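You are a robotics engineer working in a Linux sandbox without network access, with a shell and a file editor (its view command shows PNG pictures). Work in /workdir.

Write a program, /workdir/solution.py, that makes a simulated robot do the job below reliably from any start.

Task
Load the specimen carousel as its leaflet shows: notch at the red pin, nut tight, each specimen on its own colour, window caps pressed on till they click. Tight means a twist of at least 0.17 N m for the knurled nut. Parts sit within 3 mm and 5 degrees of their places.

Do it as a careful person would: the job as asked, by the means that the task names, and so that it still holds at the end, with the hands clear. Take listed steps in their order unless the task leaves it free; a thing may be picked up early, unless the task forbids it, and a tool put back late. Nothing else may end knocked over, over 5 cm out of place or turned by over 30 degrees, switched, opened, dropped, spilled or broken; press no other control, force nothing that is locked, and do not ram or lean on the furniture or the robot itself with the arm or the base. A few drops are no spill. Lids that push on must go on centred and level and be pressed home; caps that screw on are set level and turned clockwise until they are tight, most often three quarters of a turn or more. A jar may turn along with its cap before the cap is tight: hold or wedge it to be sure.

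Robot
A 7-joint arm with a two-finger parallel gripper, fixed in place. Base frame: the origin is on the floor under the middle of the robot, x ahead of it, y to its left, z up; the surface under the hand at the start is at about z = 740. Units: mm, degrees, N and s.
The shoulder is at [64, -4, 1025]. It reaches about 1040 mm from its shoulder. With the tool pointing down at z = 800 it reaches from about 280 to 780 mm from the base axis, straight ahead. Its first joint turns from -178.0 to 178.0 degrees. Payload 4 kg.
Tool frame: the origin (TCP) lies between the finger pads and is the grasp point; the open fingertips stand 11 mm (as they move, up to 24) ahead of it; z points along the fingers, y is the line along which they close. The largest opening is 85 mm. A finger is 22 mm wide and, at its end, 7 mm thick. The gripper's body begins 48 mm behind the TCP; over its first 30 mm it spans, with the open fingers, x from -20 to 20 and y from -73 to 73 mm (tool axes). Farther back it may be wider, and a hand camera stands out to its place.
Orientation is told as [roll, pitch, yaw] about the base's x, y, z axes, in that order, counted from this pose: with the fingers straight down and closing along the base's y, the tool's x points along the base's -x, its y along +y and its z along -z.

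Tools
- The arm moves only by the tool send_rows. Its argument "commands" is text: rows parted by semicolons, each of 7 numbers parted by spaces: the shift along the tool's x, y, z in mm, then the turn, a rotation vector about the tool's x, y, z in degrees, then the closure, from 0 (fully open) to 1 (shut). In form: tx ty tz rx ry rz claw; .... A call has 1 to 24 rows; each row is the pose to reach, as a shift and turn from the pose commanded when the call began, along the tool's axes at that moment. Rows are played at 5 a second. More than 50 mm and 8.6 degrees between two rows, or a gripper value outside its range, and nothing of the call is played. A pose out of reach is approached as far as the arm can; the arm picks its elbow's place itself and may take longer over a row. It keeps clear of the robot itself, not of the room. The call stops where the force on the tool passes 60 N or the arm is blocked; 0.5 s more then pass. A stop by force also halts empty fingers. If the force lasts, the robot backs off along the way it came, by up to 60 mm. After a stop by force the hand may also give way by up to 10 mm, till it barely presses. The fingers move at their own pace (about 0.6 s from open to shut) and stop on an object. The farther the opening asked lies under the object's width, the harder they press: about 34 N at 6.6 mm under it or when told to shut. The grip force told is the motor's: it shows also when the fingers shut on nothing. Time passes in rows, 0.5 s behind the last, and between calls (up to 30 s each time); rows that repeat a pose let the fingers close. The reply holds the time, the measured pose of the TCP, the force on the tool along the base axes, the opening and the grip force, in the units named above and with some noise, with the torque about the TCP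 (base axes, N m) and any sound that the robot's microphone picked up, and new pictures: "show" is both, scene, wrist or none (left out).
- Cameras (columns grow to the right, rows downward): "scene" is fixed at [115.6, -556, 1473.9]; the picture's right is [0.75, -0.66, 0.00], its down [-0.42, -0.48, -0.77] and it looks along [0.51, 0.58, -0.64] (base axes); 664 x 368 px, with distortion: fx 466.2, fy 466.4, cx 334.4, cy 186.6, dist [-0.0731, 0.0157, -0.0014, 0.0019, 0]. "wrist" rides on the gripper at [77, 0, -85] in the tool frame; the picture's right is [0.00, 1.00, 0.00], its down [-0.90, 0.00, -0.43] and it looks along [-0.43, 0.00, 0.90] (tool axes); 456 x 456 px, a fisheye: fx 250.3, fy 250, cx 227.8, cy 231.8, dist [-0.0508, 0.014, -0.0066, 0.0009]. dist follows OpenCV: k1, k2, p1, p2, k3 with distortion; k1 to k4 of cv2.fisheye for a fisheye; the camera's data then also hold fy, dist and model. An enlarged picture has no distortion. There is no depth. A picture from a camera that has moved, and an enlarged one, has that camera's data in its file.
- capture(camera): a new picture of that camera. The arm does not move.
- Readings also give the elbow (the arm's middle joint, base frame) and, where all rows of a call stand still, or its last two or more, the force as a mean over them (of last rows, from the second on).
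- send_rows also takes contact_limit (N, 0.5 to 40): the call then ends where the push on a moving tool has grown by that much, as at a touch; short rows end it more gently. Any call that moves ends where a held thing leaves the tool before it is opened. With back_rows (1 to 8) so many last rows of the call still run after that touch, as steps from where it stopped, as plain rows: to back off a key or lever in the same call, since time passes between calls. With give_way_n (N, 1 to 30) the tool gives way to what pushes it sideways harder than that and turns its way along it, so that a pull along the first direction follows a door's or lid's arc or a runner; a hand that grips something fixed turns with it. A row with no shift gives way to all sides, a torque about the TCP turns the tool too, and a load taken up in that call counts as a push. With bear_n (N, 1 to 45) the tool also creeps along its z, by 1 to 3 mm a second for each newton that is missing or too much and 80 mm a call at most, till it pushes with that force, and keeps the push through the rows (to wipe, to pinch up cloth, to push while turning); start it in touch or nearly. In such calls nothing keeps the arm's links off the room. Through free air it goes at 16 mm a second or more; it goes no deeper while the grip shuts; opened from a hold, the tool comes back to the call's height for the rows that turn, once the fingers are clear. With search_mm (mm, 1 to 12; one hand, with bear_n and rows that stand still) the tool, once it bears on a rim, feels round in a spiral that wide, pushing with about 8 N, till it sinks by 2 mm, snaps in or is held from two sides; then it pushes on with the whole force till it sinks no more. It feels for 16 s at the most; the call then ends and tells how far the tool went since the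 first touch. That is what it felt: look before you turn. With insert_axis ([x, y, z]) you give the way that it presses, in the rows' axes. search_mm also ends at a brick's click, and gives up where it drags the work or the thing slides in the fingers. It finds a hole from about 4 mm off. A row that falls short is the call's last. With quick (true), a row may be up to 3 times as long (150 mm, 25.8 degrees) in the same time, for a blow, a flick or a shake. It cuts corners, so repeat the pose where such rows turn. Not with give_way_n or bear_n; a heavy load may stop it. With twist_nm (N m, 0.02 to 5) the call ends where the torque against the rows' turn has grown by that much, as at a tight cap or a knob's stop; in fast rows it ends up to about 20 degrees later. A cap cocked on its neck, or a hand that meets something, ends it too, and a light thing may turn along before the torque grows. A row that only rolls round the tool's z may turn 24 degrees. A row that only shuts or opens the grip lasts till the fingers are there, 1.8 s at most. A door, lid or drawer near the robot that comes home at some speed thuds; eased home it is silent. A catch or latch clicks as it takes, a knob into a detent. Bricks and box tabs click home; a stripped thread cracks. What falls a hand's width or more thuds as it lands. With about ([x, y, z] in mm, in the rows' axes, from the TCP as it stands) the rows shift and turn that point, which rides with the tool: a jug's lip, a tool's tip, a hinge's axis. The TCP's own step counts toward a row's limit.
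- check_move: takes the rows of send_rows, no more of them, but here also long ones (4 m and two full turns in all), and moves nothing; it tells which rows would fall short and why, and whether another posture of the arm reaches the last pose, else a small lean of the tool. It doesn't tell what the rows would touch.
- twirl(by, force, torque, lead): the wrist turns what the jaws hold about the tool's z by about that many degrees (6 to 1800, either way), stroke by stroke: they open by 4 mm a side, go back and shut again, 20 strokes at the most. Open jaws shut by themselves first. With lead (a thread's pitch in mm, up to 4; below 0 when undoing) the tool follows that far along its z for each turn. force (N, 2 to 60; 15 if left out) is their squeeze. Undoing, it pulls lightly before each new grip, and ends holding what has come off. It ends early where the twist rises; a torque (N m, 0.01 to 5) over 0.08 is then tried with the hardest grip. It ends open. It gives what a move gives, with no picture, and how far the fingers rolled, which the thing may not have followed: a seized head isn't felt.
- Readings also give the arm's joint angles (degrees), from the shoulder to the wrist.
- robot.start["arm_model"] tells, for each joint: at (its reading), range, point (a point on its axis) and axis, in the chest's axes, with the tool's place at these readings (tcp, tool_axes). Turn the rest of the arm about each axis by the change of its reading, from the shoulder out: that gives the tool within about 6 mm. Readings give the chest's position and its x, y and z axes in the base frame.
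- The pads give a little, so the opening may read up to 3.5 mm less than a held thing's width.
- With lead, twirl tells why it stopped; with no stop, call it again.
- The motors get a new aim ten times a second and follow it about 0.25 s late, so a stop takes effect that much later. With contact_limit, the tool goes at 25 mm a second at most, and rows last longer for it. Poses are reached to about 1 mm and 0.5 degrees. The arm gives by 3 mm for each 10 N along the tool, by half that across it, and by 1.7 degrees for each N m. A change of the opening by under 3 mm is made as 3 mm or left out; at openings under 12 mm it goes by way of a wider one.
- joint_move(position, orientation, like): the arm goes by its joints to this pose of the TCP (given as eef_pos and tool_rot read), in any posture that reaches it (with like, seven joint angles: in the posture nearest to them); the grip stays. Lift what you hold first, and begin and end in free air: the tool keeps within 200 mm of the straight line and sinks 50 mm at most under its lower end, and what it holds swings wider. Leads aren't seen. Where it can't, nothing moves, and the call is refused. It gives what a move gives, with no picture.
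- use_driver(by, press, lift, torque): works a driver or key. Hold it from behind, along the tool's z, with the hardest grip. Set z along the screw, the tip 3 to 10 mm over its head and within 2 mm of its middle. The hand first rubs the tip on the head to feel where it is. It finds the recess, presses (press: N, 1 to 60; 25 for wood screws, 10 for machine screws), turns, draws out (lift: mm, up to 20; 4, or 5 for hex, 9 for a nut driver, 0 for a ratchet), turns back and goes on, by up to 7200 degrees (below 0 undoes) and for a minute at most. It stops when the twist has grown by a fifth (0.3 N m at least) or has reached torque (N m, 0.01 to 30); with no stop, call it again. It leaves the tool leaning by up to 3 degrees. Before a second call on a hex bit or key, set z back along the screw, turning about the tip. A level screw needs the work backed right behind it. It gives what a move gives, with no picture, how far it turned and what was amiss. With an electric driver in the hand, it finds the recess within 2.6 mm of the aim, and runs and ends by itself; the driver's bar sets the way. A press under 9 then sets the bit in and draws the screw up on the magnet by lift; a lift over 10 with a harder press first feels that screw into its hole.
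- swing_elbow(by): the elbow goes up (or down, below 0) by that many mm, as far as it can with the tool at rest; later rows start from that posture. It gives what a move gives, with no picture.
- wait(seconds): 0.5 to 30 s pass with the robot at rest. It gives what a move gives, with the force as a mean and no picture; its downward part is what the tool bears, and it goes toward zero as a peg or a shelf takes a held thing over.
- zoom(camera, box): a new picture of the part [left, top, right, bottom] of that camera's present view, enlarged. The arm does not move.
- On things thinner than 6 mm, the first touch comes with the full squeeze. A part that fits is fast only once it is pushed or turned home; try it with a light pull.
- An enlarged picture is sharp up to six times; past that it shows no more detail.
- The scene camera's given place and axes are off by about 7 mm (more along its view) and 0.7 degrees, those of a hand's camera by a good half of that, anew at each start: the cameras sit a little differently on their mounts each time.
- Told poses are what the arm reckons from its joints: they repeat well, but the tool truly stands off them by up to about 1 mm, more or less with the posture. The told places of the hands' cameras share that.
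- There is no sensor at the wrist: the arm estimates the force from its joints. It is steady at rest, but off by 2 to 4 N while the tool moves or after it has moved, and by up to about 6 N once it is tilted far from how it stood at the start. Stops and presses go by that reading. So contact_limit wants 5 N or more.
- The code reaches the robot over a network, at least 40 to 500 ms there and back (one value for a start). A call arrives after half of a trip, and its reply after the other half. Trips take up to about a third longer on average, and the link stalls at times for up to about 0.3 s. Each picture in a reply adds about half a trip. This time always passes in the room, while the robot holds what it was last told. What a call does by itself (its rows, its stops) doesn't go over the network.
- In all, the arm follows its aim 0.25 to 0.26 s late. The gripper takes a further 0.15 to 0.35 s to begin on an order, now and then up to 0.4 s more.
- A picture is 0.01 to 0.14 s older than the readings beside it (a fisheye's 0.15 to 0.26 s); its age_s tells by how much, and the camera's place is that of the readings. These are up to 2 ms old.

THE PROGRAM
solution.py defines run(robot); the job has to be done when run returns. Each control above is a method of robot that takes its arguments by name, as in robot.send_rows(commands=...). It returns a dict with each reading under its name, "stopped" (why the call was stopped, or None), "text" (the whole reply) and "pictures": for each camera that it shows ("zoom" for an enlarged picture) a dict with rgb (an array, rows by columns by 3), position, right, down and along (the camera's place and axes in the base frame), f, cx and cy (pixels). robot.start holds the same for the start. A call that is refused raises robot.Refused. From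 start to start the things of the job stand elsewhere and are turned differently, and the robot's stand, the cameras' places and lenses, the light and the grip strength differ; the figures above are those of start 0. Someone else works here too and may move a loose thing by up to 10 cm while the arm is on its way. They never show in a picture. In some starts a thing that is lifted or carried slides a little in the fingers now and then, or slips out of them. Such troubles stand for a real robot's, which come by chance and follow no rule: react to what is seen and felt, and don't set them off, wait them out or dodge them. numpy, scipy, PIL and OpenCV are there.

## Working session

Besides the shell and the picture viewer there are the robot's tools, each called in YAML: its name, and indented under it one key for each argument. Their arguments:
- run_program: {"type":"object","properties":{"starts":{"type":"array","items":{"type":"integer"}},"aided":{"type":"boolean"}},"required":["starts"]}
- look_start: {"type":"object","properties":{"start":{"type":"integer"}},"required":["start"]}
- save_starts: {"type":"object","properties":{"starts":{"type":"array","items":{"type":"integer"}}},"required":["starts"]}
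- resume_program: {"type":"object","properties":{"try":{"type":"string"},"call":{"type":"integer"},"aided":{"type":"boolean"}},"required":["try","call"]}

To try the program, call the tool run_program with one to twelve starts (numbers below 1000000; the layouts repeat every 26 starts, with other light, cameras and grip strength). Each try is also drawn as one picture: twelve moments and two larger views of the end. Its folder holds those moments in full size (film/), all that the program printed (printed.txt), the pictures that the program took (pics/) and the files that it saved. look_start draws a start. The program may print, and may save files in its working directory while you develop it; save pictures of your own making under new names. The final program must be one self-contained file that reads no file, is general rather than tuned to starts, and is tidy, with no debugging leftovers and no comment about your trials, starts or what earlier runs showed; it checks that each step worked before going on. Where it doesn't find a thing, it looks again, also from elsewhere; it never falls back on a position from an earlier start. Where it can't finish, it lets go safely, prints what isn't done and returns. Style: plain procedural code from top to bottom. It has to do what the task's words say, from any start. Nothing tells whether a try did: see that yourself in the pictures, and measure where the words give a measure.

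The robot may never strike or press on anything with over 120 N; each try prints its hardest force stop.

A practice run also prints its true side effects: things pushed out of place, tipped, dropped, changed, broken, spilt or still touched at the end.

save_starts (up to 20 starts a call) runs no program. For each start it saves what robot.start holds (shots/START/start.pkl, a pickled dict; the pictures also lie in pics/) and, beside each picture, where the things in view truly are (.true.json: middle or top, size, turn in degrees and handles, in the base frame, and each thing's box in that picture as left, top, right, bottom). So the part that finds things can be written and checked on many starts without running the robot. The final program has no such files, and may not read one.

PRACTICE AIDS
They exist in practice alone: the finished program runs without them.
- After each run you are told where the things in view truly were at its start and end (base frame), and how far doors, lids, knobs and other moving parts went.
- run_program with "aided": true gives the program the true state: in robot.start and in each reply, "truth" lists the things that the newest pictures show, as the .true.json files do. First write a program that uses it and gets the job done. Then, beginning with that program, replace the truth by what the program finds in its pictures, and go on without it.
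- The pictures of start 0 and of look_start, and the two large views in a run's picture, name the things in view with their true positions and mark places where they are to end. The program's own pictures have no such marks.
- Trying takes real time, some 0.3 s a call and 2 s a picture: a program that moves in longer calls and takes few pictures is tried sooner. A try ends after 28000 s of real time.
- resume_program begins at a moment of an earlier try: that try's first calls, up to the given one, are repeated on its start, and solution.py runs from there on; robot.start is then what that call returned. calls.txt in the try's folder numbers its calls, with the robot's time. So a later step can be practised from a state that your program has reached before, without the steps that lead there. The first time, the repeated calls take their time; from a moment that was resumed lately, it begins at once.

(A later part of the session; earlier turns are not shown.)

```bash
cd /workdir && ls -la . src dev && cat src/a_head.py src/b_kit.py
```

```text
.:
total 52
drwxr-xr-x  8 agent agent  4096 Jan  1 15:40 .
drwxr-xr-x 22 root  root   4096 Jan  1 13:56 ..
drwxr-xr-x  2 agent agent  4096 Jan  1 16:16 dev
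drwxr-xr-x  2 agent agent  4096 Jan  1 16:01 pics
drwxr-xr-x 16 agent agent  4096 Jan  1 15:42 runs
drwxr-xr-x 15 agent agent  4096 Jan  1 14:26 shots
-rw-r--r--  1 agent agent 14078 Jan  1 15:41 solution.py
drwxr-xr-x  2 agent agent  4096 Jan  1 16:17 src
drwxr-xr-x  3 agent agent  4096 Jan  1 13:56 start0

dev:
total 128
drwxr-xr-x 2 agent agent 4096 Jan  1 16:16 .
drwxr-xr-x 8 agent agent 4096 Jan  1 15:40 ..
-rw-r--r-- 1 agent agent 3159 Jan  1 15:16 base0.py
-rw-r--r-- 1 agent agent  153 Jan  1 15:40 build.py
-rw-r--r-- 1 agent agent 5282 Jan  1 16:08 cal.pkl
-rw-r--r-- 1 agent agent  985 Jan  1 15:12 e1.py
-rw-r--r-- 1 agent agent 1477 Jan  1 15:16 e2.py
-rw-r--r-- 1 agent agent  854 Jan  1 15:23 e3.py
-rw-r--r-- 1 agent agent 2213 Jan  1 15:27 e4.py
-rw-r--r-- 1 agent agent 2500 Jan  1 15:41 e5.py
-rw-r--r-- 1 agent agent  735 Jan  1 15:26 g.pkl
-rw-r--r-- 1 agent agent 1543 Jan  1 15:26 g2.pkl
-rw-r--r-- 1 agent agent 1217 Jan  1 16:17 lib.py
-rw-r--r-- 1 agent agent 6328 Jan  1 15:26 meas.py
-rw-r--r-- 1 agent agent 1950 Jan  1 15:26 meas2.py
-rw-r--r-- 1 agent agent  606 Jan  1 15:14 mont.py
-rw-r--r-- 1 agent agent 1018 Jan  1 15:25 rect0.py
-rw-r--r-- 1 agent agent 1358 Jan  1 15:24 side.py
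-rw-r--r-- 1 agent agent  784 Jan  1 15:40 t_board.py
-rw-r--r-- 1 agent agent 1287 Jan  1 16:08 t_cal.py
-rw-r--r-- 1 agent agent 1035 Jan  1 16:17 t_cal2.py
-rw-r--r-- 1 agent agent 1494 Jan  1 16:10 t_col.py
-rw-r--r-- 1 agent agent 1865 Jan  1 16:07 t_dims.py
-rw-r--r-- 1 agent agent 1176 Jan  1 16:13 t_lf.py
-rw-r--r-- 1 agent agent  348 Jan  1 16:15 t_post.py
-rw-r--r-- 1 agent agent 1024 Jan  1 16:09 t_rec.py
-rw-r--r-- 1 agent agent  617 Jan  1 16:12 t_sv.py
-rw-r--r-- 1 agent agent  567 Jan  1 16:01 v1.py
-rw-r--r-- 1 agent agent  590 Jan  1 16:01 v2.py
-rw-r--r-- 1 agent agent  682 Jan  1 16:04 v3.py

src:
total 64
drwxr-xr-x 2 agent agent 4096 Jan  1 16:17 .
drwxr-xr-x 8 agent agent 4096 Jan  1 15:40 ..
-rw-r--r-- 1 agent agent 2665 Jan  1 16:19 a_head.py
-rw-r--r-- 1 agent agent 5151 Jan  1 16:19 b_kit.py
-rw-r--r-- 1 agent agent 5315 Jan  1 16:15 c_arm.py
-rw-r--r-- 1 agent agent 4878 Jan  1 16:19 c_map.py
-rw-r--r-- 1 agent agent 4501 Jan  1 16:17 d_cam.py
-rw-r--r-- 1 agent agent 8768 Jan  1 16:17 e_fit.py
-rw-r--r-- 1 agent agent 5298 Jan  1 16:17 f_find.py
"""Load the specimen carousel: plate, nut, three mounts, three window caps, six stubs.

Units are mm, degrees and N. A pose is a pair (point, rotation matrix) in the base frame.
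A part's own frame has its origin at the middle of its foot and z along its axis, upright.
"""
from types import SimpleNamespace

import cv2
import numpy as np
from scipy.optimize import linear_sum_assignment
from scipy.spatial.transform import Rotation

UP = np.array([0.0, 0.0, 1.0])
FINGERS_DOWN = np.diag([-1.0, 1.0, -1.0])
CAMERA_AT = np.array([77.0, 0.0, -85.0])
CAMERA_AXES = np.array([[0.0, 1.0, 0.0], [-0.903, 0.0, -0.43], [-0.43, 0.0, 0.903]]).T
MOUNT_PLAY = np.array([3.0, 3.0, 6.0, 0.5, 0.5, 0.5])
TABLE_Z = 740.0
BOARD_HALF = np.array([135.0, 310.0])
BOARD_THICK = 12.0
MAP_X, MAP_Y = np.arange(-450.0, 350.0), np.arange(-580.0, 580.0)


# ---------------------------------------------------------------- geometry

def turn(vector):
    return Rotation.from_rotvec(vector, degrees=True).as_matrix()


def turn_of(matrix):
    return Rotation.from_matrix(matrix).as_rotvec(degrees=True)


def yaw(angle):
    return turn([0.0, 0.0, angle])


def bearing(vector):
    return np.degrees(np.arctan2(vector[..., 1], vector[..., 0]))


def wrap(angle):
    return (angle + 180.0) % 360.0 - 180.0


def unit(vector):
    return vector / np.linalg.norm(vector, axis=-1, keepdims=True)


def dot(a, b):
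    return (a * b).sum(axis=-1)


def angle_between(a, b):
    return np.degrees(np.arccos(np.clip(dot(a, b), -1.0, 1.0)))


def angle_round(axis, a, b):
    return np.degrees(np.arctan2(dot(np.cross(a, b), axis), dot(a, b)))


def polar(radius, angle):
    return radius * np.cos(np.radians(angle)), radius * np.sin(np.radians(angle))


def slanted(heading, tilt):
    """The direction that leans from the vertical by `tilt` toward `heading`."""
    return np.array([*polar(np.sin(np.radians(tilt)), heading), np.cos(np.radians(tilt))])


def ring(radius, z):
    return np.c_[(*polar(radius, np.arange(0.0, 360.0, 12.0)), np.full(30, z))]


def outward(pose, points):
    """Points of a pose's own frame in the frame that the pose is given in."""
    return np.asarray(points, float) @ pose[1].T + pose[0]


def inward(pose, points):
    return (np.asarray(points, float) - pose[0]) @ pose[1]


def chain(a, b):
    return outward(a, b[0]), a[1] @ b[1]


def inverse(pose):
    return -pose[0] @ pose[1], pose[1].T


def raised(pose, by):
    return pose[0] + by * UP, pose[1]


def tool_axes(heading, lean=0.0):
    """Tool with its camera toward `heading` and its fingers leaning that way by `lean`."""
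    return yaw(heading + 180.0) @ turn([0.0, lean, 0.0]) @ FINGERS_DOWN

# ---------------------------------------------------------------- the kit

def make_shape(tubes, lines=(), spacing=1.5):
    """Edges of a thing made of upright tubes (x, y, radius, bore, bottom, top) and straight lines."""
    points, steps, flanks = [], [], []
    rims = [(x, y, r, z) for x, y, radius, bore, bottom, top in tubes for r in (radius, bore) for z in {bottom, top}]
    for x, y, r, z in [rim for rim in rims if rim[2] and rims.count(rim) == 1]:
        count = max(12, int(2 * np.pi * r / spacing))
        angles = np.arange(count) * 360.0 / count
        points.append(np.c_[(*polar(r, angles), np.zeros(count))] + [x, y, z])
        steps.append(np.c_[(*polar(2 * np.pi * r / count, angles + 90), np.zeros(count))])
    for x, y, radius, _, bottom, top in tubes:
        count = int((top - bottom) / spacing)
        flanks += [(x, y, radius, bottom + (k + 0.5) * (top - bottom) / count, side)
                   for k in range(count) for side in (-1, 1)]
    for a, b in np.array(lines, float):
        count = int(np.linalg.norm(b - a) / spacing)
        points.append(a + (b - a) * np.linspace(0.05, 0.95, count)[:, None])
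        steps.append(np.tile((b - a) / count, (count, 1)))
    return SimpleNamespace(tubes=np.array([t for t in tubes if t[5] > t[4]], float), points=np.vstack(points),
                           steps=np.vstack(steps), flanks=np.array(flanks), spacing=spacing)


def rectangle(x, y, half_x, half_y, z):
    corners = [(x + i * half_x, y + j * half_y, z) for i, j in ((1, 1), (-1, 1), (-1, -1), (1, -1))]
    return list(zip(corners, corners[1:] + corners[:1]))


def axis_turns():
    """Turns that point an upright axis every way, about 15 degrees apart."""
    turns = [np.eye(3), turn([180.0, 0, 0])]
    for tilt in range(15, 180, 15):
        count = round(24 * np.sin(np.radians(tilt)))
        turns += [turn([*polar(tilt, k * 360 / count), 0]) for k in range(count)]
    return turns


def make_kind(name, width, band, entry, colours, body, tubes, lines=(), spacing=1.5, turns=None):
    """A sort of part.

    The pads hold it `width` apart, anywhere on the `band` of its axis. It sinks into its seat by `entry`.
    Its `body` is drums (x, y, radius, bottom, top); its `tubes` and `lines` are the edges as they show.
    """
    return SimpleNamespace(name=name, width=width, band=band, height=band[1], entry=entry, colours=colours, body=body,
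                           radius=max(piece[2] for piece in body), tubes=tubes, turns=turns or axis_turns(),
                           shape=make_shape(tubes, lines, spacing))


WELLS = [polar(40.0, a) for a in (60, 180, 300)]
SOCKETS = [polar(43.0, a) for a in (15, -15)] + [polar(48.0, a) for a in (105, 135, 225, 255)]
HOLDERS = [(x, y) for x in (-20.0, -90.0) for y in (-115.0, -175.0, -235.0)]
LABEL = (-123.0, 234.0, 8.0, 57.0)
NOTCH = rectangle(57.5, 0, 4.5, 5.2, 4.7)[:3]
PLATE_SEAT, NUT_SEAT, WELL_SEAT, SOCKET_SEAT, HOLDER_SEAT, THREAD = 28.0, 21.0, 5.0, 6.0, 1.0, 7.0

BOARD = make_shape([(x, y, 6.0, 1.8, 0, 8) for x, y in HOLDERS], rectangle(0, 0, *BOARD_HALF - 0.5, -0.5), 3.0)
STAND = make_shape([(0, 0, 18, 0, 14, 28), (0, 0, 2.9, 0, 28, 58), (58.5, 0, 3.9, 0, 14, 37)],
                   rectangle(0, 0, 64.55, 44.43, 13.3))
PLATE = make_kind(
    "plate", 22.0, (9.0, 21.0), 31.0, ["steel"],
    [(0, 0, 62, 0, 5), (0, 0, 11, 5, 21)] + [(*at, 14.7, 5, 10.5) for at in WELLS] + [(*at, 5.5, 5, 13) for at in SOCKETS],
    [(0, 0, 62, 0, 0, 4.7), (0, 0, 11, 3.3, 4.7, 20.6)]
    + [tube for at in WELLS for tube in ((*at, 19.7, 0, 4.7, 4.7), (*at, 14.7, 12.7, 4.7, 10.3))]
    + [tube for at in SOCKETS for tube in ((*at, 9.15, 0, 4.7, 4.7), (*at, 5.45, 1.7, 4.7, 12.5))],
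    NOTCH, 2.5, [yaw(angle) for angle in range(0, 360, 3)])
NUT = make_kind("nut", 24.0, (6.0, 16.0), 3.0, ["brass"], [(0, 0, 7, 0, 6), (0, 0, 12.1, 6, 16)],
                [(0, 0, 7, 3.25, 0, 6), (0, 0, 12.2, 3.25, 6, 15.8)])
MOUNT = make_kind("mount", 25.0, (0.0, 18.0), 5.5, ["red", "green", "black"], [(0, 0, 12.5, 0, 18)],
                  [(0, 0, 12.38, 0, 0.7, 17.55)])
CAP = make_kind("cap", 33.2, (0.0, 20.0), 18.0, ["brass"] * 3, [(0, 0, 16.7, 0, 20)],
                [(0, 0, 16.9, 14.9, 0, 19.8), (0, 0, 16.9, 10.6, 19.8, 20.2)])
STUB = make_kind("stub", 12.7, (7.5, 18.0), 7.0, ["purple", "orange", "white", "brown", "yellow", "blue"],
                 [(0, 0, 1.6, 0, 7.5), (0, 0, 6.35, 7.5, 18)],
                 [(0, 0, 1.55, 0, 0.3, 8.2), (0, 0, 6.42, 0, 8.2, 17.8), (0, 0, 4.1, 0, 17.8, 17.8)], spacing=1.0)
KINDS = [PLATE, NUT, MOUNT, CAP, STUB]
PAINTS = {"table": (104, 125, 99), "board": (79, 80, 77), "steel": (125, 121, 102), "brass": (125, 96, 36),
          "red": (135, 30, 24), "green": (40, 98, 46), "black": (36, 35, 31), "purple": (80, 57, 101),
          "orange": (165, 82, 33), "white": (175, 168, 147), "brown": (80, 51, 30), "yellow": (165, 130, 27),
          "blue": (47, 76, 120)}


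def middle_of(kind, pose):
    return outward(pose, kind.height / 2 * UP)


def pose_about(kind, middle, axes):
    return middle - axes[:, 2] * kind.height / 2, axes


def tilt_of(pose):
    return angle_between(pose[1][:, 2], UP)
```

```bash
cd /workdir && cat src/c_arm.py src/c_map.py src/d_cam.py
```

```text
# ---------------------------------------------------------------- arm

def read(s, reply):
    s.reply = reply
    s.tool = (np.array(reply["eef_pos"], float),
              Rotation.from_euler("xyz", reply["tool_rot"], degrees=True).as_matrix() @ FINGERS_DOWN)
    s.opening = reply["opening"]
    s.heard += [line for line in reply["text"].splitlines() if line.startswith("heard")]


def measure_arm(s):
    """Shoulder point and link lengths, from the arm's model."""
    model = s.robot.start["arm_model"]
    points = np.array(model["point"])
    s.shoulder = np.array(s.robot.start["chest position"]) + [*points[0, :2], points[1, 2]]
    s.upper_arm = np.linalg.norm(points[3] - points[1])
    s.forearm = np.linalg.norm(points[5] - points[3])
    s.hand = np.linalg.norm(model["tcp"] - points[5])
    s.reach = s.upper_arm + s.forearm - 9.0


def wrist_offset(s, pose):
    return pose[0] - s.hand * pose[1][..., 2] - s.shoulder


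def posture(s, pose):
    """The seven joint angles that reach a pose, or a stack of poses, with the elbow up."""
    wrist = wrist_offset(s, pose)
    length = np.linalg.norm(wrist, axis=-1, keepdims=True)
    hinge = unit(np.cross(UP, wrist))
    cosine = np.clip((s.upper_arm ** 2 + length ** 2 - s.forearm ** 2) / (2 * s.upper_arm * length), -1, 1)
    upper = (cosine * wrist + np.sqrt(1 - cosine ** 2) * np.cross(wrist, hinge)) / length
    fore = unit(wrist - s.upper_arm * upper)
    along, closing = pose[1][..., 2], -pose[1][..., 1]
    knuckle = unit(np.cross(fore, along) + 1e-6 * hinge)
    knuckle *= np.where(dot(knuckle, hinge) < -0.3, -1.0, 1.0)[..., None]
    return np.array([bearing(wrist), angle_between(upper, UP), 0 * length[..., 0], angle_between(upper, fore),
                     -angle_round(fore, hinge, knuckle), angle_round(knuckle, fore, along),
                     -angle_round(along, knuckle, closing)])


def strain(s, pose):
    """0 for an easy posture, growing toward the joints' ends; infinite out of reach."""
    _, _, _, elbow, twist, bend, roll = np.abs(posture(s, pose))
    excess = np.array([(roll - 100) / 40, (twist - 60) / 40, (25 - bend) / 25, (28 - elbow) / 15])
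    possible = (np.linalg.norm(wrist_offset(s, pose), axis=-1) < s.reach) & (elbow < 133) & (bend < 108) & (roll < 150)
    return np.where(possible, np.maximum(excess, 0).sum(axis=0), np.inf)


def within_reach(s, pose):
    """The pose, drawn level toward the robot as far as the arm's length demands."""
    wrist = wrist_offset(s, pose)
    level = np.array([*wrist[:2], 0.0])
    over = np.linalg.norm(level) - np.sqrt(max((s.reach - 0.5) ** 2 - wrist[2] ** 2, 1.0))
    return pose[0] - max(0.0, over) * unit(level), pose[1]


def lean_and_heading(s, pose):
    """Split a tool's turn into a lean and a heading that never wraps through the wrist's end stop."""
    side = np.cross(-UP, pose[1][:, 2])
    lean = side / max(np.linalg.norm(side), 1e-9) * angle_between(-UP, pose[1][:, 2])
    ahead = bearing(wrist_offset(s, pose))
    return lean, ahead + wrap(bearing(turn(-lean) @ pose[1][:, 0]) - ahead)


def between(s, a, b, step=40.0):
    """Poses from a (left out) to b, close enough to each other to be rows."""
    (lean_a, heading_a), (lean_b, heading_b) = lean_and_heading(s, a), lean_and_heading(s, b)
    swing = np.linalg.norm(lean_b - lean_a) + abs(heading_b - heading_a)
    count = int(max(np.linalg.norm(b[0] - a[0]) / step, swing / 8.2)) + 1
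    return [(a[0] + k * (b[0] - a[0]),
             turn(lean_a + k * (lean_b - lean_a)) @ tool_axes(heading_a + k * (heading_b - heading_a)))
            for k in np.arange(1, count + 1) / count]


def play(s, poses, **options):
    """Send the poses as rows. False if a call was stopped."""
    for first in range(0, len(poses), 24):
        batch = poses[first:first + 24]
        steps = [chain(inverse(s.aim), pose) for pose in batch]
        rows = [" ".join(f"{v:.3f}" for v in [*shift, *turn_of(axes), s.claw]) for shift, axes in steps]
        read(s, s.robot.send_rows(commands="; ".join(rows), **options))
        s.aim = batch[-1]
        if s.reply["stopped"]:
            s.aim = s.tool
            return False
        if first + 24 < len(poses) and not is_at(s, s.aim, 6.0):
            s.aim = s.tool
            return False
    return True


def is_at(s, pose, slack):
    return (np.linalg.norm(s.tool[0] - pose[0]) < slack
            and np.linalg.norm(turn_of(s.tool[1].T @ pose[1])) < slack)


def glide(s, poses):
    """Move through free air. True if the tool arrived."""
    done = play(s, poses + poses[-1:])
    if not is_at(s, s.aim, 1.2):
        s.aim = s.tool
    return done and is_at(s, poses[-1], 4.0)


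def set_opening(s, width):
    s.claw = float(np.clip(1.0 - width / 85.0, 0.0, 1.0))


def move_fingers(s, width):
    set_opening(s, width)
    play(s, [s.aim, s.aim])


def swing_to(s, pose):
    """Go by the joints, which also unwinds the wrist and sets the elbow upright."""
    orientation = Rotation.from_matrix(pose[1] @ FINGERS_DOWN).as_euler("xyz", degrees=True)
    try:
        read(s, s.robot.joint_move(position=pose[0].tolist(), orientation=orientation.tolist(),
                                   like=posture(s, pose).round(1).tolist()))
    except s.robot.Refused:
        return False
    s.aim = s.tool
    return is_at(s, pose, 6.0)

# ---------------------------------------------------------------- keeping clear

def drum(pose, x, y, radius, bottom, top):
    return outward(pose, np.vstack([ring(radius, bottom), ring(radius, top)]) + [x, y, 0])


def brick(pose, x, y, half_x, half_y, bottom, top):
    return outward(pose, [(x + i * half_x, y + j * half_y, z) for i in (-1, 1) for j in (-1, 1) for z in (bottom, top)])


def part_solids(kind, pose):
    return [drum(pose, *piece) for piece in kind.body]


def fixture_solids(s):
    """The corners of each convex piece that stands on the board: red pin, stand, fences and holders."""
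    fences = [(69.5, 0, 4.5, 26), (-69.5, 0, 4.5, 26), (0, 49.5, 26, 4.5), (0, -49.5, 26, 4.5)]
    return ([drum(s.stand, 58.5, 0, 4, 14, 40), drum(s.stand, 0, 0, 4, 28, 59), drum(s.stand, 0, 0, 18, 14, 28),
             brick(s.stand, 0, 0, 65, 45, 0, 14)] + [brick(s.stand, *fence, 0, 12) for fence in fences]
            + [drum(s.board, x, y, 6, 0, 8) for x, y in HOLDERS])


def beyond_board(points):
    """How far points of the board's frame lie outside its edge."""
    return (np.abs(points[..., :2]) - BOARD_HALF).max(axis=-1)


def relief(s, without=None):
    """A map, 1 mm to the cell, of how high everything but one part stands over the board's top."""
    heights = np.clip((MAP_X[:, None] - s.leaflets + 3) * 1.9 - BOARD_THICK, -BOARD_THICK, 260).astype(np.float32)
    solids = [solid for part in s.parts if part is not without for solid in part_solids(part.kind, part.pose)]
    for solid in [brick(s.board, 0, 0, *BOARD_HALF, -BOARD_THICK, 0)] + fixture_solids(s) + solids:
        points = inward(s.board, solid)
        hull = cv2.convexHull(np.round((points[:, 1::-1] - [MAP_Y[0], MAP_X[0]]) * 8).astype(np.int32))
        inside = cv2.fillConvexPoly(np.zeros(heights.shape, np.uint8), hull, 1, shift=3) > 0
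        heights[inside] = np.maximum(heights[inside], points[:, 2].max())
    return heights


def grown(heights, margin):
    return cv2.dilate(heights, disc(margin)) + margin


def fingertip(width):
    """How far the fingertips stand ahead of the TCP at an opening."""
    return np.sqrt(57.15 ** 2 - (width / 2 - 5.7) ** 2) - 33.15


def hand_points(width):
    """Points all over the fingers, the gripper, its camera and the wrist, in the tool's frame."""
    tip, half = fingertip(width), width / 2
    boxes = [((-11, half, tip - 38), (11, half + 7, tip), 4.0), ((-7, half + 7, tip - 38), (7, half + 13.5, tip - 6), 5.0),
             ((-14, 0, tip - 62), (14, half + 35, tip - 38), 9.0), ((-19.5, 0, -102), (19.5, 75, tip - 62), 13.0),
             ((-53, 0, -125), (99, 22, -83), 15.0), ((-40, 0, -170), (80, 46, -125), 24.0),
             ((-45, 0, -320), (45, 45, -170), 32.0)]
    points = []
    for low, high, spacing in boxes:
        ticks = [np.linspace(a, b, int((b - a) / spacing) + 2) for a, b in zip(low, high)]
        grid = np.stack(np.meshgrid(*ticks), -1).reshape(-1, 3)
        points.append(grid[((grid == low) & (grid != 0) | (grid == high)).any(axis=1)])
    return np.vstack([np.vstack(points) * [1, side, 1] for side in (-1, 1)])


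def is_clear(s, heights, cloud, tools):
    """For a stack of tool poses, whether all points of the cloud are above the map."""
    points = cloud @ tools[1].transpose(0, 2, 1) @ s.board[1] + inward(s.board, tools[0])[:, None]
    i = np.clip(points[..., 0] - MAP_X[0] + 0.5, 0, len(MAP_X) - 1).astype(int)
    j = np.clip(points[..., 1] - MAP_Y[0] + 0.5, 0, len(MAP_Y) - 1).astype(int)
    return (points[..., 2] > heights[i, j]).all(axis=1)


def stacked(poses):
    return np.array([pose[0] for pose in poses]), np.array([pose[1] for pose in poses])


def route(s, goal):
    """Rows that go up, across and down to a pose, as low as keeps the hand and its load well clear."""
    hand = hand_points(max(s.opening, 85.0 * (1.0 - s.claw)))
    load = part_solids(s.held.kind, inverse(s.held.hold)) if s.held else []
    known = relief(s, s.held)
    roomy = grown(np.maximum(known, 22.0), 12)
    for level in s.board[0][2] + np.arange(40.0, 301.0, 20.0):
        for back in np.outer([0.0, 50.0, 120.0], s.board[1][:, 0]):
            a, b = [within_reach(s, raised((at - back, axes), max(level - at[2], 0.0))) for at, axes in (s.aim, goal)]
            across = [within_reach(s, pose) for pose in [a] + between(s, a, b, 10.0)]
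            ends = between(s, s.aim, a, 10.0) + between(s, goal, b, 10.0)
            if (is_clear(s, roomy, np.vstack([hand] + load), stacked(across)).all()
                    and is_clear(s, known, hand, stacked(ends)).all()):
                legs = [leg + leg[-1:] for leg, length in ((between(s, s.aim, a), a[0] - s.aim[0]),
                                                           (between(s, a, b, 36.0), b[0] - goal[0])) if length.any()]
                return [within_reach(s, pose) for leg in legs for pose in leg]
    return None


# ---------------------------------------------------------------- cameras

def make_view(s, picture, on_hand=True):
    axes = Rotation.from_matrix(np.array([picture["right"], picture["down"], picture["along"]]).T).as_matrix()
    return SimpleNamespace(
        rgb=picture["rgb"], told=(np.array(picture["position"], float), axes), on_hand=on_hand,
        f=np.array([picture["f"], picture.get("fy", picture["f"])]), centre=np.array([picture["cx"], picture["cy"]]),
        model=picture.get("model"), dist=picture.get("dist"), tool=s.tool, opening=s.opening,
        hidden=None, smooth=None, maps=None)


def eye(s, view):
    """The camera's pose, with the hand camera's mounting error taken out."""
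    return chain(view.told, s.mount) if view.on_hand else view.told


def to_pixels(view, local):
    depth = np.maximum(local[..., 2:], 1e-3)
    flat = local[..., :2] / depth
    r = np.linalg.norm(flat, axis=-1, keepdims=True) + 1e-9
    if view.model == "fisheye":
        t = np.arctan(r)
        flat = flat / r * t * np.polyval([*view.dist[::-1], 1.0], t * t)
    elif view.model:
        flat = flat * np.polyval([view.dist[1], view.dist[0], 1.0], np.minimum(r * r, 1.5))
    return flat * view.f + view.centre


def project(s, view, points):
    return to_pixels(view, inward(eye(s, view), points))


def sample(image, pixels):
    """Interpolated values of an image at an (n, m, 2) array of pixels; 0 outside."""
    return cv2.remap(image, np.clip(pixels, -9, 3e4).astype(np.float32), None, cv2.INTER_LINEAR)


def disc(radius):
    return cv2.getStructuringElement(cv2.MORPH_ELLIPSE, (2 * radius + 1,) * 2)


def covered(s, view, solids):
    """The pixels that convex solids cover, with a little to spare."""
    mask = np.zeros(view.rgb.shape[:2], np.uint8)
    for solid in solids:
        pixels = np.clip(project(s, view, solid), -9999, 9999)
        cv2.fillConvexPoly(mask, cv2.convexHull(pixels.round().astype(np.int32)), 1)
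    return cv2.dilate(mask, disc(4)) > 0


def hide(s, view, solids):
    """Mark a picture's border, and what the solids cover in it, as not to be used."""
    view.hidden = np.pad(covered(s, view, solids)[5:-5, 5:-5], 5, constant_values=True)
    return view


def finger_solids(view):
    tip = fingertip(view.opening)
    return [brick(view.tool, 0, side * (view.opening / 2 + 7), 11, 7, tip - 45, tip) for side in (-1, 1)]


def zoom_box(s, middle, half):
    size = np.array(s.wrist.rgb.shape[1::-1])
    middle = np.clip(middle, half, size - half)
    box = [int(v) for v in (*(middle - half), *(middle + half))]
    view = make_view(s, s.robot.zoom(camera="wrist", box=box)["pictures"]["zoom"])
    return hide(s, view, finger_solids(view))


def look(s, point, radius):
    """An enlarged hand camera picture of a ball round a point."""
    local = inward(chain(chain(s.tool, (CAMERA_AT, CAMERA_AXES)), s.mount), point)
    half = int(np.clip(s.wrist.f[0] * radius / np.linalg.norm(local), 38, 125))
    return zoom_box(s, to_pixels(s.wrist, local), half)


def rough_board(s, views):
    """Match the dark board and the coloured table round it. Gives (score, pose)."""
    step = 5.0
    xs, ys = np.arange(-700, 1300, step), np.arange(-1200, 1200, step)
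    grid = np.stack(np.meshgrid(xs, ys, [TABLE_Z + BOARD_THICK], indexing="ij"), -1)[:, :, 0]
    dark, green = np.zeros((2, len(xs), len(ys)), np.float32)
    for view in views:
        flat = sample(view.rgb, project(s, view, grid)).astype(np.float32)
        tint = flat[..., 1] / (flat[..., 0] + flat[..., 2] + 1) * 2
        grey = np.ptp(flat, axis=2) < 0.25 * flat.max(axis=2)
        green = np.maximum(green, tint > 1.16)
        dark = np.maximum(dark, grey & (tint < 1.1) & (flat[..., 1] > 35) & (flat[..., 1] < 135))
    offsets = np.stack(np.meshgrid(*[np.arange(-400, 401, step)] * 2, indexing="ij"), -1)
    best = (-np.inf, None)
    for angle in np.arange(-90, 90, 1.5):
        outside = beyond_board(offsets @ yaw(angle)[:2, :2])
        inner, rim = outside < 0, (outside >= 0) & (outside < 30)
        template = (inner / inner.sum() - rim / rim.sum()).astype(np.float32) / 2
        scores = cv2.matchTemplate(dark - green, template, cv2.TM_CCORR)
        i, j = np.unravel_index(scores.argmax(), scores.shape)
        if scores[i, j] > best[0]:
            middle = grid[i, j] + [400, 400, 0]
            facing = angle if abs(wrap(angle - bearing(middle))) < 90 else wrap(angle + 180)
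            best = (scores[i, j], (middle, yaw(facing)))
    return best
```

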